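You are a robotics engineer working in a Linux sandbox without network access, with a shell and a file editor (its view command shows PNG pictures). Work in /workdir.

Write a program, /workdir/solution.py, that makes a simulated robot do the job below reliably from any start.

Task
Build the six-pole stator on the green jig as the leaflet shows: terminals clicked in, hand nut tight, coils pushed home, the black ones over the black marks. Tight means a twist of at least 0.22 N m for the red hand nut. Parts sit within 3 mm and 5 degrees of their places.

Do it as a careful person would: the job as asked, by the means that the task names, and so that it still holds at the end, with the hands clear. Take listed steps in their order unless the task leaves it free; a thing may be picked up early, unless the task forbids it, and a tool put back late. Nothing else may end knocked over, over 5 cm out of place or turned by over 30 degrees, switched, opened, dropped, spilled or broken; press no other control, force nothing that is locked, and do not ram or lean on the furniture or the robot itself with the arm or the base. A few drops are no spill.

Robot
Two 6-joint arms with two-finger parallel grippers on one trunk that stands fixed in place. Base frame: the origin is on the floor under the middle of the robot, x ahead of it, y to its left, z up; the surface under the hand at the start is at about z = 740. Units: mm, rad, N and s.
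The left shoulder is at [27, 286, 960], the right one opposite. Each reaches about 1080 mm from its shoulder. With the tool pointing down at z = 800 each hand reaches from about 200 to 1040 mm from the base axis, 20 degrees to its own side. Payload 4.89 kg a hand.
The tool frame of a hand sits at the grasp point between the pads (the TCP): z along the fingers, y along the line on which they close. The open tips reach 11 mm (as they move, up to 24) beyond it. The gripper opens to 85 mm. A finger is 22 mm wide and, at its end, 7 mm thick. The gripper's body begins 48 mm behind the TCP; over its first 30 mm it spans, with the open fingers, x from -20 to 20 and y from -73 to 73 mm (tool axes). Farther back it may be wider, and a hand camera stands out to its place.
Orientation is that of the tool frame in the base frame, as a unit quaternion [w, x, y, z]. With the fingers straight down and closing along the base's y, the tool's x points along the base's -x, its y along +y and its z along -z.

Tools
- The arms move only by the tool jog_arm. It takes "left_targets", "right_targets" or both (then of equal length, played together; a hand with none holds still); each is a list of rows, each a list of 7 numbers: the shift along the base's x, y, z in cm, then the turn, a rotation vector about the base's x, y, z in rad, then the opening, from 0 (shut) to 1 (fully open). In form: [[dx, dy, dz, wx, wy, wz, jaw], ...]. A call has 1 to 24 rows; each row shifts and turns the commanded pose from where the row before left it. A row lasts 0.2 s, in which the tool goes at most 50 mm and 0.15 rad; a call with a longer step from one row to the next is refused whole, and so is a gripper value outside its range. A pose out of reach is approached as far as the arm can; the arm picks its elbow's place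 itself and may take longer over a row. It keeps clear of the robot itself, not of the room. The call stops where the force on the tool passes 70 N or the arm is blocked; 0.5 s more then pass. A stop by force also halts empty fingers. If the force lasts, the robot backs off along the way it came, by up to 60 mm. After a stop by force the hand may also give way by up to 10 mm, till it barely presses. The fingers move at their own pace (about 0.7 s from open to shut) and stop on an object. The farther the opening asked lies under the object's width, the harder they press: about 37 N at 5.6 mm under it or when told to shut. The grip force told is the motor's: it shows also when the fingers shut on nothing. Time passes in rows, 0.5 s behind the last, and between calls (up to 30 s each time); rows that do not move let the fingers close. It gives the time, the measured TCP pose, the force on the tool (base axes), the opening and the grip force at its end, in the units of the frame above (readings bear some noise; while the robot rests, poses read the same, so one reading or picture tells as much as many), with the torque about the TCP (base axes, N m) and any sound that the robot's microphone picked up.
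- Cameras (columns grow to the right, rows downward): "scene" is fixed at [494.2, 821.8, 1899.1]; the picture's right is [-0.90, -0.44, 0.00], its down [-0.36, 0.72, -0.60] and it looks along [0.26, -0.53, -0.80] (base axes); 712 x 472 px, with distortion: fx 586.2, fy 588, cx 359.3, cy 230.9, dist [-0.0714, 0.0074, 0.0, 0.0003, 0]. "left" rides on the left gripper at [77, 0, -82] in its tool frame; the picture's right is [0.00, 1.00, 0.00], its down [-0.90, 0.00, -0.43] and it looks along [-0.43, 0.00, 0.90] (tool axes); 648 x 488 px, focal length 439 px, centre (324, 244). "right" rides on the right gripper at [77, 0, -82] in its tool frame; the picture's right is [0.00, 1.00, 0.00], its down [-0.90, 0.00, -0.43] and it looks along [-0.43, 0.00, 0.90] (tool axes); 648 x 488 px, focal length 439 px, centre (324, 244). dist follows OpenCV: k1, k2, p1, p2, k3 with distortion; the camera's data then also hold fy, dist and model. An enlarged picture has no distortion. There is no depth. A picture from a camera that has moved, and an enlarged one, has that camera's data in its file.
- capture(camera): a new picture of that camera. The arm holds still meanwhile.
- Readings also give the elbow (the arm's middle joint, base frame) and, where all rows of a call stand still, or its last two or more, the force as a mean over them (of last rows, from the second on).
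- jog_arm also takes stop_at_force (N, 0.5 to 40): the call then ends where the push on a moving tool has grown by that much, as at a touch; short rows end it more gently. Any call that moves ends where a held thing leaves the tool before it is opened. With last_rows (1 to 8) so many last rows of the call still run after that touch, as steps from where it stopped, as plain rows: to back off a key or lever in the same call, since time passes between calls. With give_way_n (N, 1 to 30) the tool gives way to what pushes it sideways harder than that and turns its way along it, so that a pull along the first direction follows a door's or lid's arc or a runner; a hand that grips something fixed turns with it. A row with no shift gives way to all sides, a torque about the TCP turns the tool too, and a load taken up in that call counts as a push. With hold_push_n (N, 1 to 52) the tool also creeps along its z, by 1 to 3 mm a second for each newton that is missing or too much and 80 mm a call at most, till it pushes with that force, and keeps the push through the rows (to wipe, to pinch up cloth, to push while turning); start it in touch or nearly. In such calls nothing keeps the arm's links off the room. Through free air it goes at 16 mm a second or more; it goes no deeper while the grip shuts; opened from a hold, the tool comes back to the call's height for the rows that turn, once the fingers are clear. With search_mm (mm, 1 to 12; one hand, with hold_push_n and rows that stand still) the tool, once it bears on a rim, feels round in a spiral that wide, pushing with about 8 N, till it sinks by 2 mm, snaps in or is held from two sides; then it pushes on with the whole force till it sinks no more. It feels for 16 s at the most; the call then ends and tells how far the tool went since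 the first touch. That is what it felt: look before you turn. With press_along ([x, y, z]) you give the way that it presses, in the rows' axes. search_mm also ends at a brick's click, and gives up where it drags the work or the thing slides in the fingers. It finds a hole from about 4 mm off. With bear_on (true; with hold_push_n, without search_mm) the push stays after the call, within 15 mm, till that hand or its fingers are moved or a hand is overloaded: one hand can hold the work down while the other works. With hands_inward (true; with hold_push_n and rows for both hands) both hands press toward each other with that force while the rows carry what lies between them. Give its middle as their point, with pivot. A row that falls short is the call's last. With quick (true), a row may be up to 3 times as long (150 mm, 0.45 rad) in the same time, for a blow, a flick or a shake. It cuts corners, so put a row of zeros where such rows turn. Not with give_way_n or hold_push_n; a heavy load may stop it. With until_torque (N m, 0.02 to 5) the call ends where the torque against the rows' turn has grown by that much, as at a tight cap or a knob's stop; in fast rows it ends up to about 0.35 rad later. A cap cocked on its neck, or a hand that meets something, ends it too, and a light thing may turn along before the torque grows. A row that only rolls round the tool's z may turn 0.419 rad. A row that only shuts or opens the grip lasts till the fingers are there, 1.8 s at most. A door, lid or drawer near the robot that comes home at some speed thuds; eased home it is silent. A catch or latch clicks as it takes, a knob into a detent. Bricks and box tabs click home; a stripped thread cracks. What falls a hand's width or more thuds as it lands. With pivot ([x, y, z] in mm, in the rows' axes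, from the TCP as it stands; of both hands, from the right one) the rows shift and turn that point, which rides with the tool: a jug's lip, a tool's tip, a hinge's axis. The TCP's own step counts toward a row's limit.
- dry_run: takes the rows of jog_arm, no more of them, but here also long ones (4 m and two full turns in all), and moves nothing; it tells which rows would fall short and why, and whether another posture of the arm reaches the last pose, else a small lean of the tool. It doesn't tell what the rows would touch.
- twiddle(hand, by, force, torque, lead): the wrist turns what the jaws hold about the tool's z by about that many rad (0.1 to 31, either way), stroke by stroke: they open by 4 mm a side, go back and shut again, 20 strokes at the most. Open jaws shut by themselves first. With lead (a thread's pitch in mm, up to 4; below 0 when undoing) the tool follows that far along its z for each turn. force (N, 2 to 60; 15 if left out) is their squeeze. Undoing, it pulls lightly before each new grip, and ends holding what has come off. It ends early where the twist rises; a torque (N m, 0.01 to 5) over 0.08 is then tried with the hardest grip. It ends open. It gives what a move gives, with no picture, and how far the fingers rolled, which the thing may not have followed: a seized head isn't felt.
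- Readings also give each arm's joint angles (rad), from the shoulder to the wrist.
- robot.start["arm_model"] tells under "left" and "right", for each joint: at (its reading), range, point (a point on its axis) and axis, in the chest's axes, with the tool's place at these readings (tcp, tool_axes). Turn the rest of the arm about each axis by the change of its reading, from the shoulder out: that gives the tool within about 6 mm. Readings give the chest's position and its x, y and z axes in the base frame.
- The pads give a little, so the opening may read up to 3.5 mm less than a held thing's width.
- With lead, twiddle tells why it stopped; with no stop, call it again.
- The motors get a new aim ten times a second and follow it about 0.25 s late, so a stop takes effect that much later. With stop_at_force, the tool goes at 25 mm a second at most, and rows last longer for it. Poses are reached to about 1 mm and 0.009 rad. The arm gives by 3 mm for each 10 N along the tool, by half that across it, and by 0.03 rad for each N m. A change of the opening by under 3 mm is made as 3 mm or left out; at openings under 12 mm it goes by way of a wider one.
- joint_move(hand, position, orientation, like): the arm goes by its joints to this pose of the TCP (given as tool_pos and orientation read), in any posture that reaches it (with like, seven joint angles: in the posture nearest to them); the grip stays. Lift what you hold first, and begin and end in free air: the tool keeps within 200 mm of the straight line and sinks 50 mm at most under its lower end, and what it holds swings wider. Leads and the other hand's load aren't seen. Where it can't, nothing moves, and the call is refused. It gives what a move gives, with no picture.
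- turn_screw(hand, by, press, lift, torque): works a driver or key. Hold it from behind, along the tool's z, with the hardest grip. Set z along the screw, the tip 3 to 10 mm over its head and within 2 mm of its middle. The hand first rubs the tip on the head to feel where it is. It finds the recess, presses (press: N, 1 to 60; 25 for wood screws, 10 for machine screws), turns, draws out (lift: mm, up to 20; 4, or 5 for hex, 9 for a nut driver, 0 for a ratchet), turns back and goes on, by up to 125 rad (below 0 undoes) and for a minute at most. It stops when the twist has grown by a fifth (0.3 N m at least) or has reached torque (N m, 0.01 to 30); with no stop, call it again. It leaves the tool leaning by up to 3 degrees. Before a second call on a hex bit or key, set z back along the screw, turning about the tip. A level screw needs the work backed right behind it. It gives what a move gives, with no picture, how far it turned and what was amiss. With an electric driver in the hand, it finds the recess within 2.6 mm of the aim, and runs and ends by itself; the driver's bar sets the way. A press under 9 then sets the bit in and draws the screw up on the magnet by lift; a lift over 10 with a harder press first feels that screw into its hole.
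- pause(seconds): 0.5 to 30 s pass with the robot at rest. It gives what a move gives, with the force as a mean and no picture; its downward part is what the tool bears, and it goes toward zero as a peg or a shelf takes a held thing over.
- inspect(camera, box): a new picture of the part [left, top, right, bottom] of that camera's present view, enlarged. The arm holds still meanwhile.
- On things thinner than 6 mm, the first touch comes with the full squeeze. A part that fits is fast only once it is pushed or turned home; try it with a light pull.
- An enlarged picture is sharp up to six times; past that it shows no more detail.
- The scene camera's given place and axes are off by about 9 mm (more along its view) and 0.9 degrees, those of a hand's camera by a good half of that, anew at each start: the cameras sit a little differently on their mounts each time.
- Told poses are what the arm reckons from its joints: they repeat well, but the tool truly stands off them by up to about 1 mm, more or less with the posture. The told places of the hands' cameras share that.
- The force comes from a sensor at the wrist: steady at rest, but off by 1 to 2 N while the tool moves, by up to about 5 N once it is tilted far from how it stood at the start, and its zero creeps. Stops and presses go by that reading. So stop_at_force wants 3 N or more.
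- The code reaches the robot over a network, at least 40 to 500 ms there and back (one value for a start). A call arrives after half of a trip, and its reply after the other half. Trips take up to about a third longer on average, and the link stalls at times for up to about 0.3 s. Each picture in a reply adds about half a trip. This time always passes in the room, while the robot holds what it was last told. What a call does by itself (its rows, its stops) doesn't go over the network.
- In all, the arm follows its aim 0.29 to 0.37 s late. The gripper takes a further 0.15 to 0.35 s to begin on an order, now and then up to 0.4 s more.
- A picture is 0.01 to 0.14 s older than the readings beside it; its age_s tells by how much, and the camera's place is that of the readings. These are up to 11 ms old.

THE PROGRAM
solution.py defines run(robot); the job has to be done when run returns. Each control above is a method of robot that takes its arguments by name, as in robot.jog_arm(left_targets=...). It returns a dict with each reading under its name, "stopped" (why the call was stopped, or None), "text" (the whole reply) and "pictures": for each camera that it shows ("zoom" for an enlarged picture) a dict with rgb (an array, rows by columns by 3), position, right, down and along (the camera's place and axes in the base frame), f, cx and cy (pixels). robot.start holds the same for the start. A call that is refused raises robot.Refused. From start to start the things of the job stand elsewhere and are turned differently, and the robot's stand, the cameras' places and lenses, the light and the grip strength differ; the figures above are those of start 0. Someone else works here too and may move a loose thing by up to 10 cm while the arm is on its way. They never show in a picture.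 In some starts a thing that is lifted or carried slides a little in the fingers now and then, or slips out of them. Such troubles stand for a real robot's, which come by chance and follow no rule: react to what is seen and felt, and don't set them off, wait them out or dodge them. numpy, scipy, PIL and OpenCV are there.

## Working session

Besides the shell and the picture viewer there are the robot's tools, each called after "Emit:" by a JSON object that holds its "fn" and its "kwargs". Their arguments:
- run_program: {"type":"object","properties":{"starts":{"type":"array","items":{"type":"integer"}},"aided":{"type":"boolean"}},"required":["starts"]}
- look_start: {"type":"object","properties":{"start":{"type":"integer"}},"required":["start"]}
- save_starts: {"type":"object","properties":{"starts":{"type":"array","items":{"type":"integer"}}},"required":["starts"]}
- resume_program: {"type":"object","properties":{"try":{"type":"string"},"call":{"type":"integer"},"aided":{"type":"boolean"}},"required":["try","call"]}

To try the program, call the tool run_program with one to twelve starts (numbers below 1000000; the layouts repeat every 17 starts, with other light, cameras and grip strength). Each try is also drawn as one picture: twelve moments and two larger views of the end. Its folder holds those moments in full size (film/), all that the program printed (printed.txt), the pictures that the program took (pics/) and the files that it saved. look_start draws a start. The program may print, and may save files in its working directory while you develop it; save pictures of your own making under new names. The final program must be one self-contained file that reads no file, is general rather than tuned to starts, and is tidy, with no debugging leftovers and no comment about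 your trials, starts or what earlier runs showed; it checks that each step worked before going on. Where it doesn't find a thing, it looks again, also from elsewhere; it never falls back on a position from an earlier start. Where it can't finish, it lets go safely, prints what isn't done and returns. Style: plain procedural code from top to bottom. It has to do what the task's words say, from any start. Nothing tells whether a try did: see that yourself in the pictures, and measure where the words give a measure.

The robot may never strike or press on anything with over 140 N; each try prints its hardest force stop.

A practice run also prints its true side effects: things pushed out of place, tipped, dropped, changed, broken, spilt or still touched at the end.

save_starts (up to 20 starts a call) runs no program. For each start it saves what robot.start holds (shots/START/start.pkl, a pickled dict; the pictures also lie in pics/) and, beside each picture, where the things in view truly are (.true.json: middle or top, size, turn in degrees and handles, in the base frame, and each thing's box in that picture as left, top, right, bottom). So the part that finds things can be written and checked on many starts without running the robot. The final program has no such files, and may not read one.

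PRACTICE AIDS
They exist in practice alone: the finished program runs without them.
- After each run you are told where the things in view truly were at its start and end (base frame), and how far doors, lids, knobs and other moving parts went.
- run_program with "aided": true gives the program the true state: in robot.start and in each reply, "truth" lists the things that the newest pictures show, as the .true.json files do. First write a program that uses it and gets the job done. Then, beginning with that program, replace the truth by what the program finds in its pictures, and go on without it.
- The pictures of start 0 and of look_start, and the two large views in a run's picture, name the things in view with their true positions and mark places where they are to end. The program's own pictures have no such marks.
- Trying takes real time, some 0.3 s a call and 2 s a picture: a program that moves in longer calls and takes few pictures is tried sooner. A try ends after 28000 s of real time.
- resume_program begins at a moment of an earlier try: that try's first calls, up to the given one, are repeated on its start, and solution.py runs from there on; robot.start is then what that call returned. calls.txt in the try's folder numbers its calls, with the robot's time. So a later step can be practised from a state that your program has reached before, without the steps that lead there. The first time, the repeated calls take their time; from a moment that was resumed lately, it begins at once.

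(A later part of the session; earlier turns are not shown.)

```bash
cd /workdir && cat src/f_find.py
```

```text
# ----------------------------------------------------------------------------
# Finding the fixtures and the loose parts. A part is a dict of kind and pose.
# ----------------------------------------------------------------------------

WORKPLACE = 670.0   # how far to either side of the jig this job's things are looked for


def middle_of(part):
    return place(part["T"], MIDDLES[part["kind"]])


def slabs_of(parts):
    return [piece for part in parts for piece in moved_slabs(SHAPES[part["kind"]]["slabs"], part["T"])]


def jig_slabs():
    return moved_slabs(JIG["slabs"], cell["jig"])


def add_fixture(shape, T):
    cell["fixtures"] += moved_slabs(shape["slabs"], T)


def top_of(piece):
    return place(inverse(piece["back"]), piece["high"])[2]


def ground_under(point):
    """The point of the table, or of a low fixture on it, that lies under this one."""
    tops = [top_of(piece) for piece in cell["fixtures"] if outline_distance(piece, *place(piece["back"], point)[:2]) < 0]
    return np.r_[point[:2], max([cell["table"]] + [top for top in tops if top < cell["table"] + PEDESTAL_HEIGHT + 1])]


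def covered(view, slabs, point, margin=1.0):
    """Whether the line of sight through the point, down to the table, meets one of the slabs."""
    end = point_at(view, project(view, point)[0], cell["table"])
    return hidden(slabs, end[None], view["T"][:3, 3], margin)[0]


def find_wall(views):
    """Adds the wall where, going ahead from the jig, the table's colour gives way to its dull green."""
    points = np.mgrid[150:600:5, -600:600:20, 0:1].reshape(3, -1).T + np.r_[cell["jig"][:2, 3], cell["table"]]
    votes = np.zeros(len(points))
    for view in views:
        pixels = project(view, points)[0]
        shown = in_frame(view, pixels) & ~hidden(cell["fixtures"] + view["fingers"], points, view["T"][:3, 3], 10)
        red, green, blue = table_relative(view)[tuple(pixels[shown].astype(int).T[::-1])].T
        votes[shown] += np.where((green > 1.08 * red) & (green < 0.75), 1, -1)
    behind = np.cumsum(votes[::-1])[::-1]
    if behind.max() > 50:
        add_fixture(WALL, pose(np.r_[points[behind.argmax(), 0], cell["jig"][1, 3], cell["table"]]))


def find_fixtures(views):
    """Adds the jig, the leaflet, the racks and the wall to the things to keep clear of."""
    add_fixture(JIG, cell["jig"])
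    level, flat = pose((0, 0, cell["table"])), (8, 8, 0.5, 0.001, 0.001, 0.05)
    leaflets = []
    for view in views:
        red, green, blue = table_relative(view).transpose(2, 0, 1)
        for point, area in blobs(view, (green > 1.35 * red) & (green > 1.1 * blue), cell["table"] + 44):
            if 600 < area < 5000 and not covered(view, cell["fixtures"], point):
                facing = shifted(level, point * [1, 1, 0]) @ spin(math.atan2(point[1], point[0]))
                guesses = [facing @ spin(a * DEG) @ pose((-22, y, 0)) for a in range(-36, 37, 4) for y in (121, -40)]
                leaflets += seek(view, LEAFLET, guesses, 30, 2.5)[:1]
    leaflets.sort(key=lambda result: -result[0])
    T, share = best_of(fit(views, LEAFLET, T, flat, (8, 5, 3, 2), most=200) for _, T in leaflets[:4])
    if share > 0.35:
        add_fixture(LEAFLET, T)
    racks = [(score, T, view) for view in views
             for score, T in sweep(view, RACK, [level @ spin(a * DEG) for a in range(0, 180, 10)], 3.0, 2)[:6]]
    for _, T, view in sorted(racks, key=lambda result: -result[0])[:14]:
        if not covered(view, cell["fixtures"], T[:3, 3]):
            T, share = fit(views, RACK, T, flat, (4, 3, 2, 1.2), cell["fixtures"], most=200)
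            if share > 0.45:
                add_fixture(RACK, T)
    find_wall(views)


def rest_poses(kind, at, step):
    return [resting(kind, up, a * DEG, at) for up, period in RESTS[kind] for a in np.arange(0, max(period, 1), step)]


def colour_patches(view):
    """For each coloured kind, its pixels and the least and most area that it shows."""
    red, green, blue = table_relative(view).transpose(2, 0, 1)
    hue = (green - blue) / np.maximum(red - blue, 1e-3)
    warm = (red > 1.35 * blue) & (red > 0.2) & (red > green)
    grey = cv2.resize(green, None, fx=0.25, fy=0.25, interpolation=cv2.INTER_AREA)
    around = cv2.resize(cv2.medianBlur(np.clip(100 * grey, 0, 255).astype(np.uint8), 25), green.shape[::-1]) / 100
    copper = warm & (hue > 0.26) & (hue < 0.52)
    return [("plate", warm & (hue > 0.1) & (hue < 0.36) & (red < 2.5 * blue), 600, 2200),
            ("nut", warm & (hue < 0.14), 300, 1600),
            ("copper coil", copper & (red > 2.7 * blue), 70, 900),
            ("black coil", (green < 0.5 * around) & (red < 1.2 * blue) & (green < 1.15 * blue), 130, 1100),
            ("terminal", warm & (hue > 0.52) & (hue < 0.85) & (red > 1.5 * blue), 50, 230),
            ("rivet", copper, 45, 200)]


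def coil_kind(view, T):
    """Tells a coil's kind by the colour of its winding; None if that doesn't show."""
    spots = np.array([(x, 12.7 * y + 6 * z * s, 13.9 * z + 6 * y * s) for x in (-5, 0, 5) for s in (-1, 0, 1)
                      for y, z in ((1, 0), (-1, 0), (0, 1), (0, -1))])
    pixels = project(view, place(T, spots))[0]
    shown = in_frame(view, pixels) & ~hidden(slabs_of([dict(kind="black coil", T=T)]) + view["fingers"],
                                             place(T, spots), view["T"][:3, 3])
    red, green, blue = table_relative(view)[tuple(np.round(pixels[shown]).astype(int).T[::-1])].T
    if np.sum(red > 1.8 * blue) > max(2, 0.3 * len(red)):
        return "copper coil"
    return "black coil" if np.sum((green < 0.6) & (red < 1.3 * blue)) > max(3, 0.6 * len(red)) else None


def parts_in(view, kinds, rigour=1.0):
    """The loose parts of these kinds that a whole view shows, roughly placed. With less rigour, poor fits count too."""
    found = []
    cover = [piece for piece in cell["fixtures"] if top_of(piece) > cell["table"] + 25] + slabs_of(cell["built"])
    cover += moved_slabs(MARKS, cell["jig"])

    def is_free(point, margin=1.0):
        return (abs(point[1] - cell["jig"][1, 3]) < WORKPLACE and in_frame(view, project(view, point)[0], 12)
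                and not covered(view, cover + view["fingers"], point, margin))

    def weigh(kind, guesses, least):
        T, share = best_of(fit([view], SHAPES[kind], T, (3, 3, 0.5, 0.01, 0.01, 0.1), (SIZES[kind] / 10 + 0.5, 1.5, 1.0),
                               cover, most=200) for T in guesses)
        kind = coil_kind(view, T) if share > rigour * least and "coil" in kind else kind
        if share > rigour * least and kind:
            found.append(dict(kind=kind, T=T, share=share))
            cover.extend(slabs_of(found[-1:]))

    def sweep_for(kind, up, height, grain, least):
        yaws = range(0, 60, 6) if kind == "pack" else range(0, 1 if up is Z else 180, 10)
        guesses = [resting(kind, up, a * DEG, (cell["table"] + height) * Z) for a in yaws]
        for score, T in sweep(view, SHAPES[kind], guesses, grain, 4)[:12]:
            if score > 0.1 and is_free(place(T, MIDDLES[kind]), 15):
                weigh(kind, [T], least)

    for part in cell["parts"]:
        if is_free(middle_of(part)):
            weigh(part["kind"], [part["T"]], 0.75)
    for height in (PEDESTAL_HEIGHT, 0) if "pack" in kinds else ():
        sweep_for("pack", Z, height, 3.0, 0.6)
    for kind, mask, least, most in colour_patches(view):
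        for point, area in blobs(view, mask, cell["table"] + 14):
            if kind in kinds and least < area < most and is_free(point, 15 if kind == "plate" else 1):
                at = np.r_[point[:2], cell["table"] + PEDESTAL_HEIGHT] if kind == "plate" else ground_under(point)
                results = seek(view, SHAPES[kind], rest_poses(kind, at, 15), 0.5 * SIZES[kind] + 8, max(0.9, SIZES[kind] / 16))
                weigh(kind, [T for _, T in results[:3]], 0.68 if kind == "black coil" else 0.55)
    for up in (Z, X) if "collar" in kinds else ():
        sweep_for("collar", up, 0, 1.5, 0.5 if up is Z else 0.65)
    return found


def overlap(a, b):
    if math.dist(middle_of(a)[:2], middle_of(b)[:2]) < max(9, 0.55 * SIZES[a["kind"]], 0.55 * SIZES[b["kind"]]):
        return True
    return clearance(slabs_of([a]), place(b["T"], POINTS[b["kind"]][::5]), 1.0) < -2.0


def merit(part):
    """A large shape that fits is surer than a small one."""
    return part["share"] + 0.2 * math.log(SIZES[part["kind"]])


def notice(view, kinds):
    """Enters what the view shows in the list of loose parts, and comes to doubt what it should show but doesn't."""
    seen = parts_in(view, kinds)
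    for part in list(seen):
        rivals = [old for old in cell["parts"] if overlap(old, part)]
        if all(merit(part) > merit(old) - 0.15 * (old["kind"] == part["kind"]) for old in rivals):
            forget(*rivals)
            cell["parts"].append(part)
        seen += [old for old in rivals if old["kind"] == part["kind"]]
    for old in list(cell["parts"]):
        if not any(old is part for part in seen) and in_plain_sight(view, middle_of(old), SIZES[old["kind"]]):
            old["share"] -= 0.2
            if old["share"] < 0.35:
                forget(old)


def in_plain_sight(view, point, size):
    pixel, depth = project(view, point)
    return depth < 450 and in_frame(view, pixel, 20 + size * view["f"] / depth) and not covered(view, view["fingers"], point, 10)


def forget(*parts):
    cell["parts"] = [part for part in cell["parts"] if not any(part is gone for gone in parts)]


def survey():
    views = [view_from_above(np.r_[cell["jig"][:2, 3] + spot, cell["table"]]) for spot in OVERVIEW]
    views = [view for view in views if view]
    find_fixtures(views)
    while views:
        notice(views.pop(0), SHAPES)
    for part in cell["parts"]:
        if part["kind"] in ("pack", "plate"):
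            add_fixture(PEDESTAL, pose(np.r_[part["T"][:2, 3], cell["table"]]))


# ----------------------------------------------------------------------------
# Close looks.
# ----------------------------------------------------------------------------

def keyed(views, kind, T):
    """Of the turns that look alike, the one that has the keyway where the views show it."""
    if kind not in ("pack", "plate"):
        return T
    top = pose((0, 0, POINTS[kind][:, 2].max()))
    turns = [T @ spin(a * DEG) for a in range(0, 360, RESTS[kind][0][1])]
    return max(turns, key=lambda P: fit(views, KEYWAY, P @ top, [0.05] * 3 + [0.001] * 3, (0.3,))[1])


def work_slabs():
    return jig_slabs() + slabs_of(cell["built"])


def cover_slabs():
    """What may hide a loose part: the work and the loose parts that are fairly sure."""
    return work_slabs() + slabs_of([part for part in cell["parts"] if part["share"] > 0.7])


def plausible(kind, T):
    """Whether the part, at this pose, stays out of the table and the work; a terminal's pin may be stuck in them."""
    points, work = POINTS[kind][::3], work_slabs()
    points = place(T, points[points[:, 2] >= 5] if kind == "terminal" else points)
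    depth = -clearance(work, points, 1.0)
    return (points[:, 2].min() > cell["table"] - 4 and depth < 2.5
            and (depth < 0 or share_inside(work, place(T, BODIES[kind])) < 0.35))


def in_sight(part, eye):
    """The share of the part that the work doesn't hide from this eye."""
    points = POINTS[part["kind"]][::len(POINTS[part["kind"]]) // 100]
    return 1 - hidden(work_slabs(), place(part["T"], points) + Z, eye).mean()


def viewpoints(part, first=None):
    """Hands and poses from which the part shows well, best first; given a first one, those that add another side."""
    point, options = middle_of(part), []
    usual = "left" if part["kind"] != "terminal" and reachable("left", pose(point, DOWN), 0.96) else nearer_hand(point)
    for hand in first[:1] if first else HANDS:
        for lean in (0.0, 0.45):
            for swing in (0.0, 0.6, -0.6, 1.3, -1.3, 2.0, -2.0, 2.7, -2.7):
                T = viewing_pose(hand, point, 235, 0.0, lean, swing * (1 if hand == "left" else -1))
                if T is None:
                    continue
                eye = camera_pose(hand, T)[:3, 3]
                worth = in_sight(part, eye) - 0.05 * abs(swing) - 0.1 * lean - 0.2 * (hand != usual)
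                if first:
                    worth += 2 * min(0.53, np.linalg.norm(unit(eye - point) - unit(camera_pose(*first)[:3, 3] - point)))
                options.append((worth, hand, T))
    return [option[1:] for option in sorted(options, key=lambda option: -option[0])]


def go_to_view(part, first=None):
    """Takes a hand to a good viewpoint. Returns that, or None if it gets to none."""
    return next((option for option in viewpoints(part, first)[:3] if travel(*option, FULL_OPENING)), None)


def any_poses(kind, middle):
    """Poses about a middle for all ways in which the part can lie, propped up or not."""
    most, step = {"pack": (56, 8), "plate": (60, 10), "nut": (180, 15), "rivet": (180, 15), "terminal": (180, 15)}.get(kind, (90, 15))
    period = 1 if kind in ("rivet", "terminal", "collar") else RESTS[kind][0][1]
    turns = [turn(tilt * DEG * heading(toward)) @ turn(yaw * DEG * Z) for tilt in range(0, most + 1, step)
             for toward in np.linspace(0, 2 * math.pi, 1 + round(300 / step * math.sin(tilt * DEG)), endpoint=False)
             for yaw in range(0, period, 6 if kind == "pack" else 15)]
    return [pose(middle - R @ MIDDLES[kind], R) for R in turns]


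def triangulated(views, kind, T, cover):
    """Fits the pose to the first view, slides it along the line of sight to where the second shows it, and fits both.

    The two cameras' told places disagree a little, so the second is shifted to agree with the first.
    """
    shape, reach = SHAPES[kind], (1.2, 0.7, 0.4, 0.3)
    sight = turn_between(Z, unit(place(T, MIDDLES[kind]) - views[0]["T"][:3, 3]))
    T, share = fit(views[:1], shape, T, (2, 2, SIZES[kind] / 15, 0.07, 0.07, 0.1), (1.8, *reach), cover, sight, 300)
    if len(views) < 2 or share < 0.4:
        return T, share
    first, second = [unit(place(T, MIDDLES[kind]) - view["T"][:3, 3]) for view in views]
    across = unit(np.cross(first, second))
    axes = np.array([first, across, np.cross(first, across)]).T
    guesses = [P for P in (shifted(T, first * along) for along in range(-22, 23)) if plausible(kind, P)]
    guesses = [shifted(P, across * aside) for P in guesses for aside in (-1, 0, 1)]
    for _, P in seek(views[1], shape, guesses, 0.4, 0.6, cover, axes[:, 2])[:1] if guesses else ():
        P = fit(views[1:], shape, P, (3, 1, 0.01, 0.003, 0.003, 0.003), reach, cover, axes, 300)[0]
        aside = across * ((P - T)[:3, 3] @ across)
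        agreed = dict(views[1], T=shifted(views[1]["T"], -aside))
        return fit([views[0], agreed], shape, shifted(P, -aside), (2, 2, 2, 0.1, 0.1, 0.1), reach, cover)
    return T, 0.0


def pose_in(views, kind, guesses, cover, tries):
    """The pose near one of the guesses that best fits the views, and how well. The first guess is always tried."""
    results = seek(views[0], SHAPES[kind], guesses, 9, SIZES[kind] / 25, cover)
    fits = [triangulated(views, kind, T, cover) for T in guesses[:1] + [T for _, T in results[:tries]]]
    return best_of((T, share) for T, share in fits if plausible(kind, T))


def settled(kind, T):
    """The pose made to rest on the ground if it nearly does, and how much higher the part was seen."""
    middle = place(T, MIDDLES[kind])
    if kind in ("rivet", "terminal", "collar"):
        T = T @ spin(math.atan2(T[2, 1], T[2, 0]))
    for up, _ in RESTS[kind]:
        if T[2, :3] @ up > math.cos(4 * DEG):
            R = turn_between(T[:3, :3] @ up, Z) @ T[:3, :3]
            T = pose(middle - R @ MIDDLES[kind], R)
    rise = place(T, POINTS[kind])[:, 2].min() - ground_under(middle)[2]
    return (shifted(T, -rise * Z), rise) if -4.0 < rise < 2.0 else (T, 0.0)


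def examine(part):
    """Looks at a part from two sides. Returns it with its true pose, or None if it isn't there."""
    kind, point, guesses = part["kind"], middle_of(part), [part["T"]]
    first = go_to_view(part)
    if first is None:
        forget(part)
        return None
    notice(look(first[0]), SHAPES)
    part = min([old for old in cell["parts"] if old["kind"] == kind and math.dist(middle_of(old), point) < 30] or [part],
               key=lambda old: math.dist(middle_of(old), point))
    forget(part)
    point = middle_of(part)
    views = [look(first[0], point, SIZES[kind] + 10)]
    if go_to_view(part, first):
        views.append(look(first[0], point, SIZES[kind] + 10))
    floor = np.r_[point[:2], place(part["T"], POINTS[kind])[:, 2].min()]
    guesses += [part["T"]] + rest_poses(kind, floor, 4 if kind == "pack" else 10)
    T, share = pose_in(views, kind, guesses, cover_slabs(), 4)
    if share < 0.72:
        T, share = best_of([(T, share), pose_in(views, kind, any_poses(kind, point), cover_slabs(), 14)])
    if share < 0.55:
        return None
    T, rise = settled(kind, keyed(views, kind, T))
    part = dict(kind="coil" in kind and coil_kind(views[0], T) or kind, T=T, rise=rise, share=1.0)
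    forget(*[old for old in cell["parts"] if old["share"] < 0.8 and overlap(old, part)])
    cell["parts"].append(part)
    return part if part["kind"] == kind else None


# ----------------------------------------------------------------------------
# Finding a part that has fallen on or by the work, by comparing three views
# with those that were taken from the same places after the last step.
# ----------------------------------------------------------------------------

def views_of_work():
    """A view, or None, from each of three sides."""
    poses = [viewing_pose("left", cell["jig"][:3, 3], 280, roll) for roll in (-2.1, 0.0, 2.1)]
    return [look("left") if T is not None and travel("left", T, FULL_OPENING) else None for T in poses]


def change_map(view, earlier):
    """For each pixel, from -1 to 1, how surely it shows something else than in the earlier view; shadows count little."""
    size = view["rgb"].shape[1::-1]
    here = np.float32(rectangle(0.2, 0.8, 0.2, 0.8) * size)
    there = np.float32(project(earlier, [point_at(view, pixel, cell["table"] + 25) for pixel in here])[0])
    old = cv2.warpPerspective(smooth_image(earlier), cv2.getPerspectiveTransform(there, here), size, borderMode=cv2.BORDER_REPLICATE)
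    old, new = np.log(old + 10), np.log(smooth_image(view) + 10)
    old += np.median(new[::5, ::5] - old[::5, ::5], axis=(0, 1))
    change = new - np.clip(new, cv2.erode(old, None), cv2.dilate(old, None))
    light = change.mean(2)
    return np.clip(np.ptp(change, axis=2) / 0.07 + np.maximum(light / 0.12, -light / 0.25) - 1, -1, 1)


def cells_of(chart, points):
    """Flat indices of the chart's cells that the points fall into, and their depths."""
    pixels, depth = project(chart, points)
    rows, columns = chart["change"].shape
    return np.clip(pixels[..., 1], 0, rows - 1).astype(int) * columns + np.clip(pixels[..., 0], 0, columns - 1).astype(int), depth


def shown_cells(chart, points):
    """The cell that shows each point; the blank first one for those that are hidden."""
    cells, depth = cells_of(chart, points)
    return cells * ((depth < chart["depth"][cells] + 0.5) & (points[..., 2] > cell["table"] - 1))


def change_chart(view, earlier, kind, grain):
    """The change map in cells of this grain, with a blank rim, and how far off the work is in each cell.

    A part hardly shows against a built one of its own kind, so no change there tells nothing.
    """
    scale = seek_scale(view, cell["jig"][:3, 3], grain)
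    change = np.pad(cv2.resize(change_map(view, earlier), None, fx=scale, fy=scale, interpolation=cv2.INTER_AREA), 1)
    chart = dict(T=view["T"], f=view["f"] * scale, centre=(view["centre"] + 0.5) * scale + 1, change=change)
    rays = (np.argwhere(np.ones(change.shape))[:, ::-1] + 0.5 - chart["centre"]) / chart["f"]
    behind_fingers = hidden(view["fingers"], place(view["T"], 300 * np.c_[rays, np.ones(len(rays))]), view["T"][:3, 3], 1.5)
    chart["depth"] = np.where(behind_fingers, 0.0, 1e4)
    np.minimum.at(chart["depth"], *cells_of(chart, body_points(work_slabs(), 0.7 * grain)))
    for part in cell["built"]:
        if part["kind"] == kind:
            cells = shown_cells(chart, body_points(slabs_of([part]), 0.7 * grain))
            change.flat[cells] = np.maximum(change.flat[cells], 0)
    return chart


def changed_places(charts, size):
    """Up to three places about the jig where the charts agree that something of this size has come or gone."""
    steps = np.arange(-150, 150, 3.0)
    points = np.stack(np.meshgrid(steps, steps, np.arange(2, 100, 3.0)), -1) + np.r_[cell["jig"][:2, 3], cell["table"]]
    votes = np.array([chart["change"].flat[shown_cells(chart, points)] for chart in charts])
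    weight = gaussian_filter(np.maximum(votes.sum(0), 0) ** 3 * (votes.min(0) > -0.5), size / 6, mode="constant")
    places = []
    while len(places) < 3 and weight.max() > 0.02:
        places.append(points.reshape(-1, 3)[weight.argmax()])
        weight[np.linalg.norm((points - places[-1]) * (1, 1, 0.5), axis=-1) < 1.2 * size + 10] = 0
    return places


def outline_scores(charts, kind, turns, middles):
    """For each turn and middle, how much more changed than unchanged area the part covers in the charts."""
    points = (BODIES[kind] - MIDDLES[kind]) @ turns.transpose(0, 2, 1) + middles[:, None]
    total = 0
    for chart in charts:
        cells = np.sort(shown_cells(chart, points), axis=1)
        total = total + (chart["change"].flat[cells] * (np.diff(cells, prepend=0) > 0)).sum(1)
    return total


def poses_by_outline(charts, kind, middle):
    """Poses near a middle at which the part best covers what has changed, as (score, pose), best first."""
    chance, size, batches = np.random.default_rng(0), SIZES[kind], round(0.4 * SIZES[kind])
    turns = np.resize([T[:3, :3] for T in any_poses(kind, middle)], (batches, 500, 3, 3))
    middles = middle + chance.normal(size=(batches, 500, 3)) * (1 + size / 8) * (1, 1, 2)
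    scores = np.concatenate([outline_scores(charts, kind, *batch) for batch in zip(turns, middles)])
    results = []
    for k in np.argsort(-scores)[:24]:
        R, point = turns.reshape(-1, 3, 3)[k], middles.reshape(-1, 3)[k]
        for spread in np.geomspace(1, 0.12, 10):
            steps = chance.normal(size=(24, 6)) * np.linspace(0, spread, 24)[:, None]
            near = Rotation.from_rotvec(steps[:, :3] * 4 / size).as_matrix() @ R, point + steps[:, 3:] * (2 + size / 8)
            score = outline_scores(charts, kind, *near)
            R, point = near[0][score.argmax()], near[1][score.argmax()]
        results.append((score.max(), pose(point - R @ MIDDLES[kind], R)))
    return sorted(results, key=lambda result: -result[0])


def poses_by_edges(views, kind, middle):
    """The poses about a middle, ranked by how well their edges show in all of the views."""
    totals = {T[:3, :3].tobytes(): [0.0, T] for T in any_poses(kind, middle)}
    for view in views:
        for score, T in seek(view, SHAPES[kind], [T for _, T in totals.values()], 3 + SIZES[kind] / 10,
                             max(0.8, SIZES[kind] / 18), work_slabs()):
            totals[T[:3, :3].tobytes()][0] += score
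    return [T for _, T in sorted(totals.values(), key=lambda result: -result[0])]


def stray_at(views, charts, kind, middle):
    """The pose near a changed place that best fits both outline and edges, and how well."""
    def refined(guesses):
        for T in guesses:
            T, share = fit(views, SHAPES[kind], T, (3, 3, 3, 0.15, 0.15, 0.15), (3.5, 2.5, 1.8, 1.2, 0.8, 0.6), work_slabs(), most=300)
            score = outline_scores(charts, kind, T[None, :3, :3], place(T, MIDDLES[kind])[None])[0]
            yield T, share * np.clip(score / max(outlines[0][0], 40), 0, 1) * (1 if plausible(kind, T) else 0.5)

    outlines = poses_by_outline(charts, kind, middle)
    best = best_of(refined([T for _, T in outlines[:6]] + poses_by_edges(views, kind, place(outlines[0][1], MIDDLES[kind]))[:10]))
    return best_of([best, *refined([shifted(best[0], rise * Z) for rise in (-6, -3, 0, 3, 6)])])


def strays_in(pairs, kind):
    """Likely poses, best first, of a part that shows in the views and not in the earlier ones paired with them."""
    charts = [change_chart(view, earlier, kind, 1.3 * SPACINGS[kind]) for view, earlier in pairs]
    fits = [stray_at([view for view, _ in pairs], charts, kind, middle) for middle in changed_places(charts, SIZES[kind])]
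    return [T for T, worth in sorted(fits, key=lambda result: -result[1]) if worth > 0.2]


def stray_on_work(kind):
    """Looks for a part that lies, in whatever way, on or by the work. Returns it, or None."""
    pairs = [(view, earlier) for view, earlier in zip(views_of_work(), cell["record"]) if view and earlier]
    for T in strays_in(pairs, kind) if pairs else ():
        part = examine(dict(kind=kind, T=T))
        if part:
            return part
    return None


# ----------------------------------------------------------------------------
# Searching for a part that was moved, dropped or overlooked.
# ----------------------------------------------------------------------------

def vantage_points(lead):
    """Point, distance, lean and swing of the views to take in search of a part: about a lead, or all over the table."""
    if lead is not None:
        lead = np.r_[lead[:2], cell["table"]]
        return ([(lead, 330, 0.0, 0.0), (lead, 280, 0.5, 0.7), (lead, 280, 0.5, -0.7)]
                + [(lead + 140 * way, 330, 0.0, 0.0) for way in headings(45, 90)])
    middle = np.r_[cell["jig"][:2, 3], cell["table"]]
    return ([(middle + (x, y, 0), 390, 0.0, 0.0) for x, y in OVERVIEW]
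            + [(middle + (x * side, y, 0), 300, 0.3, 0.5 * side) for y, side in zip(range(470, -600, -170), [1, -1] * 4)
               for x in (-260, -90, 80, 250)])


def hunches(view, kind):
    """What may be a part of this kind that leans on something, and so fits no resting pose well."""
    found = [part for part in parts_in(view, [kind], 0.45) if part["kind"] == kind]
    found = [part for part in found if not any(overlap(old, part) for old in cell["parts"] if old["share"] > 0.7)]
    return sorted(found, key=lambda part: -part["share"])[:2]


def search(kind, lead=None):
    """Looks until it has found a further part of this kind. Returns it, or None."""
    known = [middle_of(part) for part in cell["parts"] if part["kind"] == kind]
    by_jig = lead is not None and math.dist(lead[:2], cell["jig"][:2, 3]) < 130
    doubtful = []
    for count, vantage in enumerate(vantage_points(lead)):
        part = stray_on_work(kind) if count == (0 if by_jig else 3) else None
        if part:
            return part
        view = view_from_above(*vantage)
        if view:
            notice(view, SHAPES)
            doubtful += hunches(view, kind)
        candidates = sorted((part for part in cell["parts"] if part["kind"] == kind), key=lambda part: -part["share"])
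        if count % 4 == 2:
            candidates, doubtful = candidates + sorted(doubtful, key=lambda part: -part["share"])[:3], []
        for part in candidates:
            if all(math.dist(middle_of(part), old) > 12 for old in known):
                known.append(middle_of(part))
                part = examine(part)
                if part:
                    return part
    return None


def find_part(kind):
    """The next part of this kind, looked at closely; one that has gone astray comes first. None if there is none."""
    lead, cell["lead"] = cell["lead"], None
    part = None if lead is None else search(kind, lead) or search(kind)
    for _ in range(8):
        known = [part for part in cell["parts"] if part["kind"] == kind]
        if part or not known:
            break
        part = examine(max(known, key=lambda part: part["share"]))
    return part or search(kind)
```

```bash
cd /workdir && cat src/g_plan.py src/h_handle.py
```

```text
# ----------------------------------------------------------------------------
# Choosing how to hold a part. A grip is the tool's pose in the part's frame.
# ----------------------------------------------------------------------------

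def grips(uses, point, width, axes, approaches, asides, depths, cost=0.0):
    """Grips that close along the axes. Approach 0 comes from above; the tips pass the point by a depth."""
    family = []
    for axis in axes:
        for angle in approaches:
            along = turn(angle * DEG * axis) @ (-Z if abs(axis[2]) < 0.5 else -X)
            across = np.cross(axis, along)
            for aside in asides:
                for rank, depth in enumerate(depths):
                    tcp = point + aside * across + (depth - tip_reach(width - 2)) * along
                    family.append(dict(uses=uses, G=pose(tcp, np.array([across, axis, along]).T), width=width,
                                       cost=cost + abs(aside) / 8 + rank / 2))
    return family


def corner_grips(points, width, axis, up, depth, cost):
    """Slanted grips that pinch a low thing at these points with the pads' lowest corners."""
    family = []
    for point, side, angle in itertools.product(points, (1, -1), (10, -10, 25, -25, 40, -40, 50, -50, 58, -58, 65, -65)):
        along = turn(angle * DEG * axis) @ -up
        across = np.cross(side * axis, along)
        tcp = point - depth * up + 11 * np.sign(across @ up) * across - tip_reach(width - 2) * along
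        family.append(dict(uses="shift", G=pose(tcp, np.array([across, side * axis, along]).T), width=width, cost=cost))
    return family


def headings(first, step):
    return [heading(a * DEG) for a in range(first, 360, step)]


def spins(step):
    return np.array([spin(a * DEG) for a in range(0, 360, step)])


ALL_ROUND, SLIGHT, SIDEWAYS = range(0, 360, 15), (0, 15, -15, 30, -30), range(45, 316, 15)
RIVET_UP = RESTS["rivet"][1][0]
COIL_GRIPS = (grips("build shift", 0 * Z, 26.9, [Y], SLIGHT, [0], [4, -2])
              + grips("shift", 0 * Z, 26.9, [Y], ALL_ROUND, [0, 8, -8, 15, -15], [2, -5], 0.5)
              + grips("shift", 0 * Z, 20.0, [X], ALL_ROUND, [0, 8, -8, 16, -16], [2, -3, -7], 0.5)
              + grips("shift", 0 * Z, 29.0, [Z], ALL_ROUND, [0, 8, -8, 15, -15], [2, -4], 1.0))
GRIPS = {
    "pack": (grips("build shift", 2.3 * Z, 64.6, headings(30, 60), [0], [0], [3.0])
             + grips("build shift", 2.3 * Z, 64.6, headings(30, 60), [0], [0], [1.6], 2.0)
             + [grip for pole in headings(0, 60)
                for grip in corner_grips([2.3 * Z + 42 * pole], 12.0, np.cross(Z, pole), Z, 2.5, 3.0)]),
    "rivet": (grips("build shift", 22 * Z, 9.4, [Y], (*SLIGHT, 45, -45), [0, 5, -5], [3.5, 2.5])
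              + grips("take", 22 * Z, 9.4, [Y], [0], [0], [3.5])
              + grips("give", 12 * Z, 5.0, [Y], (81.5, -81.5), [7, -7], [2.6, 2.0])
              + grips("shift", 9 * Z, 5.0, [Y], (81.5, -81.5), [0, 6, -6], [2.2], 1.0)
              + grips("shift", 22 * Z, 9.4, [Y], (81.5, -81.5), [0, 8, -8], [3.5], 1.0)
              + grips("shift", 12 * Z, 24.0, [Z, -Z], (0, 15, 30), [0, 7, -7], [2.0], 2.5)
              + corner_grips([6 * Z, 14 * Z], 5.0, Y, RIVET_UP, 2.0, 1.5) + corner_grips([22 * Z], 9.4, Y, RIVET_UP, 3.7, 1.5)),
    "plate": (grips("build shift", 3 * Z, 55.0, headings(0, 15), [0], [0], [2.2])
              + grips("shift", 3 * Z, 55.0, headings(0, 30), SLIGHT[1:], [7, -7], [1.2], 1.0)
              + corner_grips([3 * Z], 55.0, X, Z, 2.0, 2.0)),
    "terminal": (grips("build take", 15 * Z, 8.8, [Y], [0], [0], [4.0])
                 + grips("give", -1.8 * Z, 8.8, [Y], (90, -90), [0], [3.6, 2.8])
                 + grips("shift", 12 * Z, 8.8, [Y], SIDEWAYS, [0, 8, -8, 14, -14], [3.6, 2.4])
                 + grips("shift", 9.5 * Z, 19.0, [Z, -Z], (0, 15, 30), [0, 7.5, -7.5], [3.0, 2.0], 1.5)
                 + corner_grips([7 * Z, 12 * Z, 17 * Z], 8.8, Y, X, 3.5, 1.0) + corner_grips([9.5 * Z], 19.0, Z, X, 3.5, 2.0)),
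    "collar": (grips("build shift", 14 * Z, 32.0, [Y], SLIGHT, [0], [4, 1])
               + grips("shift", 10 * Z, 32.0, [Y], ALL_ROUND, [0, 8, -8], [4, 1], 0.5)),
    "nut": (grips("build shift", 14 * Z, 35.4, [heading(30 * DEG)], [0], [0], [4, 1])
            + grips("shift", 14 * Z, 35.4, [heading(30 * DEG)], ALL_ROUND, [0, 5, -5], [5, 2], 0.5)
            + grips("shift", 14 * Z, 37.0, [X], ALL_ROUND, [0, 5, -5], [5, 2], 0.5)
            + grips("shift", 14 * Z, 14.0, [Z, -Z], (0, 15, 30, 45), [0, 5, -5], [-11.5], 1.5)),
    "black coil": COIL_GRIPS,
    "copper coil": COIL_GRIPS,
}

# The turns that leave a part as it was.
HALF_TURNS = np.array([np.eye(4)] + [pose(R=turn(math.pi * axis)) for axis in (X, Y, Z)])
SYMMETRIES = {"pack": spins(360), "rivet": spins(15), "plate": spins(360), "terminal": spins(15), "collar": spins(15),
              "nut": spins(60), "black coil": HALF_TURNS, "copper coil": HALF_TURNS}

# The sides up, best first, with which a part may be set down to be gripped anew.
SET_DOWN = {"pack": [Z], "rivet": [RIVET_UP], "plate": [Z], "terminal": [X], "collar": [Z, X], "nut": [Z, Y, -Z],
            "black coil": [Z, Y, X], "copper coil": [Z, Y, X]}
HOVER = 30.0


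def grips_for(kind, use):
    return sorted((grip for grip in GRIPS[kind] if use in grip["uses"]), key=lambda grip: grip["cost"])


def surroundings(part=None, care=2.0):
    """The slabs of what is fixed or built, those of the other loose parts, and how far to keep from the latter."""
    return cell["fixtures"] + slabs_of(cell["built"]), slabs_of([old for old in cell["parts"] if old is not part]), care


def room_among(around, points):
    """By how much the points keep clear of the surroundings; zero or less if they don't."""
    fixed, loose, care = around
    room = clearance(fixed, points, 6.0) - 0.5 if points[:, 2].min() > cell["table"] + 0.4 else 0.0
    return room and min(room, clearance(loose, points, 8.0) - care)


def swept(points, back):
    """The points at several places on the way back, and on the way up from there."""
    return np.vstack([points + by for by in (0.15 * back, 0.35 * back, 0.65 * back, back, back + 20 * Z, back + 45 * Z)])


def access(kind, grip, T, around, taking):
    """An opening and a way back with which the gripper gets to and from a part at this pose, and their cost; or None.

    The way is straight up. To take a part, it may also run along the tool or level, away from the jig.
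    """
    tool, width, body = T @ grip["G"], grip["width"], place(T, POINTS[kind][::4])
    outward = unit((place(T, MIDDLES[kind]) - cell["jig"][:3, 3]) * [1, 1, 0])
    backs = [HOVER * Z] + [-45 * tool[:3, 2], 35 * outward + 3 * Z] * taking
    shut_room = room_among(around, place(tool, gripper_points(width - 2)))
    for opening, narrow in ((min(FULL_OPENING, width + 13), 0.0), (width + 6, 0.7)) if shut_room > 0 else ():
        wide = place(tool, gripper_points(opening))
        for rank, back in enumerate(backs) if room_among(around, wide) > 0 else ():
            points = np.vstack([wide, swept(wide, back)])
            room = min(shut_room, room_among(around, points))
            if room > 0 and clearance(SHAPES[kind]["slabs"], place(inverse(T), points), 1.0) > 0.3:
                if not taking or clearance(work_slabs(), swept(body, back), 1.0) > min(-1.0, clearance(work_slabs(), body) - 0.5):
                    return dict(opening=opening, back=back, cost=max(0.0, 3 - room) / 3 + narrow + 0.3 * rank)
    return None


def suits(kind, grip):
    """Whether the fingers, as they close, meet the part at the grip's width and not before."""
    if "suits" not in grip:
        gaps = [clearance(SHAPES[kind]["slabs"], place(grip["G"], gripper_points(grip["width"] + by)), 1.0) for by in (1, -3)]
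        grip["suits"] = gaps[0] > -0.3 and gaps[1] < 0.3
    return grip["suits"]


def tried_in_vain(tools):
    """For each of the tool's poses, how often one much like it has failed in this step."""
    return sum((np.linalg.norm(tools[..., :3, 3] - T[:3, 3], axis=-1) < 6) & (np.abs(tools[..., :3, 1] @ T[:3, 1]) > 0.95)
               for T in cell["failed"])


def best_hold(hand, kind, grip, poses, around, most, taking=False, bound=99.0):
    """Of these poses of a part, the one at which the hand holds it best by this grip, leaning by most degrees; or None."""
    tools = poses @ grip["G"]
    tilt = np.arccos(np.clip(-tools[:, 2, 2], -1, 1)) / DEG
    stretch, roll, _ = posture(hand, tools)
    costs = tilt / 15 + np.abs(roll) / 6 + np.maximum(stretch - 0.95, 0) * 25 + 3 * tried_in_vain(tools)
    best, possible = None, (tilt < most) & reachable(hand, tools, roll_limit=ROLL_LIMIT - 0.1)
    for k in np.argsort(costs):
        if costs[k] > (best["cost"] if best else bound) - 0.2:
            break
        hold = possible[k] and access(kind, grip, poses[k], around, taking)
        if hold and (best is None or hold["cost"] + costs[k] < best["cost"]):
            best = dict(hold, hand=hand, grip=grip, T=poses[k], cost=hold["cost"] + costs[k])
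    return best


def best_move(part, use, targets, around):
    """The best pair of holds that takes the part from where it is to one of the target poses, or None."""
    kind, most, best, least = part["kind"], 50 if use == "build" else 67, None, 99.0
    for grip, hand in itertools.product(grips_for(kind, use), HANDS):
        cost = grip["cost"] + 0.4 * (hand != "left")
        if cost < least and suits(kind, grip):
            start = best_hold(hand, kind, grip, part["T"] @ SYMMETRIES[kind], around, most, True, least - cost)
            end = start and best_hold(hand, kind, grip, targets, around, most, False, least - cost - start["cost"])
            if end and cost + start["cost"] + end["cost"] < least:
                best, least = (start, end), cost + start["cost"] + end["cost"]
    return best


def release_poses(step):
    return cell["jig"] @ step["seat"] @ pose(step["way"] * step["release"]) @ SYMMETRIES[step["kind"]]


def meeting_pose(giver, give, take):
    """Where a part is held for the handover: ahead of the robot, with both tools leaning down toward it."""
    a, b = give["G"][:3, 2], take["G"][:3, 2]
    up, leftward = -unit(a + b), unit(a - b) * (1 if giver == "right" else -1)
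    return pose((cell["jig"][0, 3] - 170, 0, cell["table"] + 110), np.array([np.cross(leftward, up), leftward, up]))


def best_handover(part, targets, around):
    """Holds for one hand to pick the part up, and for the other to take it over and to seat it; or None."""
    kind, options = part["kind"], []
    for giver in HANDS:
        for take in grips_for(kind, "take"):
            end = best_hold(other(giver), kind, take, targets, around, 10)
            for give in grips_for(kind, "give") if end else ():
                start = suits(kind, give) and best_hold(giver, kind, give, part["T"] @ SYMMETRIES[kind], around, 25, True)
                meeting = meeting_pose(giver, give, take)
                for turned_take in (take["G"], spin(math.pi) @ take["G"]) if start else ():
                    if reachable(giver, meeting @ give["G"]) and reachable(other(giver), meeting @ turned_take):
                        camera_below = (meeting @ turned_take)[2, 0] < 0
                        cost = give["cost"] + start["cost"] + end["cost"] + 2 * camera_below + (giver == "left")
                        options.append((cost, start, dict(T=meeting, grip=dict(take, G=turned_take)), end))
    return min(options, key=lambda option: option[0])[1:] if options else None


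def free_spot(part):
    """A clear spot of the table, before the jig, that both hands reach."""
    fixed, loose, _ = surroundings(part)
    spots = [np.r_[cell["jig"][:2, 3] + (x, y), cell["table"]] for x in (-150, -180, -210) for y in range(-240, 121, 30)]
    spots = [spot for spot in spots if all(reachable(hand, pose(spot + 20 * Z, DOWN), 0.93) for hand in HANDS)]
    return max(spots, key=lambda spot: clearance(fixed + loose, spot[None] + 8 * Z, 85.0) - 0.05 * abs(spot[1]))


def set_down_poses(kind, up, spot):
    return np.concatenate([resting(kind, up, a * DEG, spot + 0.8 * Z) @ SYMMETRIES[kind] for a in range(0, 360, 30)])


def best_shift(part, around, sides):
    """Holds that set the part down at a free spot, with the first of these sides up that can be; or None."""
    kind, spot = part["kind"], free_spot(part)
    for up in sides:
        holds = best_move(part, "shift", set_down_poses(kind, up, spot), around)
        if holds:
            return holds
    return None


def pushing_pose(points, way, R, opening):
    """The pose, turned thus, at which the shut fingertips, or one of the open ones, are low and just behind these points."""
    tips = gripper_points(opening)
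    tips = tips[(tips[:, 2] > tip_reach(opening) - 16) & (tips[:, 1] > -20)] @ R.T
    rise = points[:, 2].min() + 2.0 - tips[:, 2].min()
    low = tips[tips[:, 2] + rise < max(points[:, 2].mean() + 2, points[:, 2].min() + 5)]
    shift = (points.mean(0) - low.mean(0)) * [1, 1, 0] + rise * Z
    return pose(shift + way * ((points @ way).min() - ((low + shift) @ way).max() - 2), R)


def pushing_turns():
    """The tool's tilt in degrees and its turn, for each way in which it may be held to push."""
    leans = [(0, toward) for toward in range(0, 90, 15)] + list(itertools.product((10, 22, 35, 47, 55, 63, 69), range(0, 360, 30)))
    return [(tilt, turn(toward * DEG * Z) @ turn(tilt * DEG * Y) @ DOWN @ turn(roll * DEG * Z))
            for tilt, toward in leans for roll in range(0, 360, 90)]


def pushes(part, way, around):
    """Each push this way that has room and would move the part, with its cost; those that bring it into the open cost least."""
    points = place(part["T"], BODIES[part["kind"]])
    walls = [piece for piece in around[0] if top_of(piece) > points[:, 2].min() + 3]
    touch, outward = min(-1.0, clearance(walls, points) - 0.5), np.cross(way, Z)
    outward *= np.sign(outward @ (points.mean(0) - cell["jig"][:3, 3]))
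    lengths = list(itertools.takewhile(lambda d: clearance(walls, points + way * (d - 2) + Z, 1.0) > touch, range(0, 45, 4)))
    gains = {length: clearance(walls, swept(points + way * (length - 2), HOVER * Z), 25.0) for length in lengths}
    for (tilt, R), opening in itertools.product(pushing_turns(), (0.0, FULL_OPENING)) if len(lengths) > 3 else ():
        behind = pushing_pose(points, way, R, opening)
        for T in (behind, shifted(behind, 4 * outward), shifted(behind, 8 * outward)):
            body = place(T, gripper_points(opening))
            length = max(itertools.takewhile(lambda d: room_among(around, body + d * way) > 0.3, lengths), default=0)
            if length >= 12:
                met = hidden(finger_slabs(shifted(T, length * way), opening), points, points.mean(0) + 1e4 * way).mean()
                cost = tilt / 15 + opening / 100 - gains[length] / 4 - length / 20 - 5 * met + 3 * tried_in_vain(T)
                if met > 0.2:
                    yield dict(T=T, push=length * way, opening=opening, back=-45 * T[:3, 2], cost=cost)


def best_nudge(part):
    """How to push a part that can't be gripped where it lies; or None."""
    around = surroundings(part, 0.0)
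    for push in sorted((push for way in headings(0, 15) for push in pushes(part, way, around)), key=lambda push: push["cost"]):
        T, back = push["T"], push["back"]
        hands = [hand for hand in HANDS if reachable(hand, np.array([T, shifted(T, push["push"])])).all()]
        body = place(T, gripper_points(push["opening"]))
        if (hands and all(room_among(around, swept(body + by, back)) > 0 for by in (0, push["push"]))
                and clearance(slabs_of([part]), np.vstack([body, swept(body, back)]), 1.0) > 0.3):
            return dict(push, hand=hands[0])
    return None


def plan(part, step):
    """What to do with the part ("build", "shift" or "nudge") and how; or None twice."""
    targets = release_poses(step)
    for around in (surroundings(part), surroundings(part, -3.0)):
        holds = best_move(part, "build", targets, around) or best_handover(part, targets, around)
        if holds:
            return "build", holds
        holds = best_shift(part, around, SET_DOWN[part["kind"]])
        if holds:
            return "shift", holds
    push = best_nudge(part)
    return push and "nudge", push


# ----------------------------------------------------------------------------
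# Picking up, handing over and setting down. A hold names a hand, its grip,
# the opening that it needs and the pose T of the part.
# ----------------------------------------------------------------------------

def holding(hold):
    width = hold["grip"]["width"]
    return arms[hold["hand"]]["hold"] is not None and width - 5.5 < opening_of(hold["hand"]) < width + 3


def grasp(hold):
    arms[hold["hand"]]["hold"] = hold
    set_opening(hold["hand"], hold["grip"]["width"] - 10)
    return holding(hold)


def release(hand, opening):
    arms[hand]["hold"] = None
    set_opening(hand, opening)


def feel_to(hand, waypoints, force=5.0, step=1.5):
    """Moves slowly until it feels this force. Returns how far it stays short of the last waypoint."""
    way = unit((waypoints[-1] - (waypoints[-2] if len(waypoints) > 1 else arms[hand]["aim"]))[:3, 3])
    jog(hand, waypoints, step=step, stop_at_force=force)
    return (waypoints[-1] - tool_pose(hand))[:3, 3] @ way


def last_look(hand, kind, T):
    """The part's pose as the hand sees it from close by, unless the work hides it; None if it has gone."""
    view = look(hand, place(T, MIDDLES[kind]), SIZES[kind] + 6)
    sync(hand)
    if in_sight(dict(kind=kind, T=T), view["T"][:3, 3]) < 0.5:
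        return T
    T, share = best_of(fit([view], SHAPES[kind], T, (2, 2, 0.3, 0.003, 0.003, 0.05), reach, cover_slabs())
                       for reach in ((0.9, 0.6, 0.4, 0.3), (2.0, 1.2, 0.7, 0.4, 0.3)))
    return T if share > 0.5 else None


def let_go(hold):
    release(hold["hand"], hold["opening"])
    move_by(hold["hand"], hold["back"])
    sync(hold["hand"])


def lift(hold):
    """Grips what lies between the fingers and lifts it. Lets go of it, where it was, if that fails."""
    hand, start = hold["hand"], arms[hold["hand"]]["aim"]
    if grasp(hold) and feel_to(hand, [shifted(start, hold["back"])], 15.0, 5.0) < 5 and holding(hold):
        return True
    if arms[hand]["hold"] and gap(start, arms[hand]["aim"])[0] > 1:
        feel_to(hand, [start], step=2.0)
    let_go(hold)
    return False


def pick_up(part, hold):
    """Comes down on the part, grips and lifts it. Returns whether the hand holds it."""
    hand, G, back = hold["hand"], hold["grip"]["G"], hold["back"]
    T = shifted(hold["T"], 0.5 * part["rise"] * Z)
    forget(part)
    cell["lead"] = middle_of(part)
    cell["failed"].append(T @ G)
    T = last_look(hand, part["kind"], T) if travel(hand, shifted(T @ G, back), hold["opening"]) else None
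    if T is None:
        return False
    short = feel_to(hand, [shifted(T @ G, 0.75 * back), T @ G], step=2.0)
    if short > 2.5:
        let_go(hold)
        return False
    if cell["reply"]["stopped"]:
        move_by(hand, 0.8 * unit(back))
    if not lift(hold):
        return False
    cell.update(lead=None, failed=cell["failed"][:-1])
    return True


def nudge(part, push):
    """Pushes a part, which can't be gripped where it lies, with the fingertips."""
    hand, T, back = push["hand"], push["T"], push["back"]
    forget(part)
    cell["lead"] = middle_of(part) + push["push"]
    cell["failed"].append(T)
    if travel(hand, shifted(T, back), push["opening"]):
        if feel_to(hand, [T], 4.0, 2.0) < 4:
            feel_to(hand, [shifted(arms[hand]["aim"], push["push"] + 0.5 * Z)], 10.0, 2.0)
        feel_to(hand, [shifted(arms[hand]["aim"], back)], 15.0, 5.0)


def held_pose(view, kind, G):
    """Where the view shows the part in the fingers, and how well; it may have slid or swung between the pads.

    One view tells little of the depth, so a pose counts less the farther it lies across the pads from the expected one.
    """
    def fitted(start, reach):
        P, share = fit([view], SHAPES[kind], start, (2.0, 0.4, 1.5, 0.02, 0.08, 0.03), reach, work_slabs(), view["tool"][:3, :3])
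        return P, share - 0.012 * max(0.0, abs((inverse(view["tool"]) @ P @ inverse(T) @ pads)[0, 3]) - 2)

    T, fine = view["tool"] @ inverse(G), (0.9, 0.6, 0.4, 0.3)
    pads = view["tool"] @ pose((0, 0, tip_reach(opening_of(view["hand"])) - 3))
    best = best_of(fitted(T, reach) for reach in (fine, (2.0, 1.2, *fine[1:])))
    for enough, span, slides, swings in ((0.88, 3, range(-6, 4), [0]), (0.85, 12, range(0, 16), [0]),
                                         (0.8, 12, range(0, 14, 2), range(-50, 51, 4))):
        if best[1] < enough:
            guesses = [pads @ pose((0, 0, z), turn(a * DEG * Y)) @ inverse(pads) @ T for a in swings for z in slides]
            results = seek(view, SHAPES[kind], guesses, span, min(0.45, SIZES[kind] / 25), work_slabs(), pads[:3, 2])
            rival = best_of(fitted(P, fine) for _, P in results[:6])
            best = rival if rival[1] > best[1] + 0.06 else best
    return best


def true_grip(hold, kind):
    """Looks at the part in the fingers. Returns the grip as it is, or None if the part doesn't show there."""
    hand, G = hold["hand"], hold["grip"]["G"]
    view = look(hand, place(tool_pose(hand) @ inverse(G), MIDDLES[kind]), SIZES[kind] + 8)
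    T, share = held_pose(view, kind, G)
    return inverse(T) @ view["tool"] if share > 0.5 else None


def set_down(kind, hold):
    """Carries the part to the hold's pose on the table and lets it go, unless it is lost on the way."""
    hand, G = hold["hand"], hold["grip"]["G"]
    if not travel(hand, shifted(hold["T"] @ G, HOVER * Z)) or not arms[hand]["hold"]:
        return
    seen = true_grip(hold, kind)
    T = hold["T"] @ G
    if seen is not None and gap(seen, G)[1] < 0.3 and reachable(hand, hold["T"] @ seen):
        T = hold["T"] @ seen
    sync(hand)
    feel_to(hand, [shifted(T, (HOVER - 8) * Z), shifted(T, (-1.0 if seen is not None else -8.0) * Z)], 4.0, 2.0)
    if arms[hand]["hold"]:
        let_go(hold)
        cell["parts"].append(dict(kind=kind, T=hold["T"], share=1.01))


def free_hands(kind):
    """Sets down what a hand still holds: on a side on which it rests or, failing that, as it hangs in the upright hand."""
    for hand in HANDS:
        for up in SET_DOWN[kind] + [Z]:
            hold = arms[hand]["hold"]
            end = hold and best_hold(hand, kind, hold["grip"], set_down_poses(kind, up, free_spot(None)), surroundings(None, -3.0), 67)
            if end:
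                set_down(kind, end)
        if arms[hand]["hold"]:
            spot = free_spot(None)
            if travel(hand, pose(spot + 100 * Z, DOWN)):
                feel_to(hand, [pose(spot + 15 * Z, DOWN)], 4.0, 2.5)
                release(hand, opening_of(hand) + 13)
                move_by(hand, HOVER * Z)
                cell["lead"] = spot


def hand_over(kind, give, meeting, take):
    """Passes the part from one hand to the other. Returns whether the other has it."""
    giver, taker = give["hand"], take["hand"]
    T, G = meeting["T"], meeting["grip"]["G"]
    arrived = travel(giver, T @ give["grip"]["G"])
    held = true_grip(give, kind) if arrived and holding(give) else None
    if held is None:
        return False
    T = tool_pose(giver) @ inverse(held)
    if not travel(taker, T @ G @ pose((0, 0, -60)), take["grip"]["width"] + 12) or not holding(give):
        return False
    fingers = finger_slabs(tool_pose(giver), opening_of(giver))
    for distance in (24, 10):
        jog(taker, [T @ G @ pose((0, 0, -distance))], step=10.0, rest=2)
        view = look(taker, place(T, MIDDLES[kind]), 18)
        guesses = [P for _, P in seek(view, SHAPES[kind], [T], 4, 0.3, fingers, T[:3, 2])]
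        T, share = best_of(fit([view], SHAPES[kind], P, (1.5, 1.5, 1.5, 0.02, 0.02, 0.02), cover=fingers) for P in guesses + [T])
        sync(taker)
    taken = share > 0.5 and holding(give) and feel_to(taker, [T @ G @ pose((0, 0, -6)), T @ G]) < 2.0
    taken = taken and grasp(take)
    if taken:
        release(giver, give["grip"]["width"] + 10)
        move_by(giver, -50 * tool_pose(giver)[:3, 2])
    else:
        release(taker, take["grip"]["width"] + 12)
        move_by(taker, -60 * tool_pose(taker)[:3, 2])
    return taken
```

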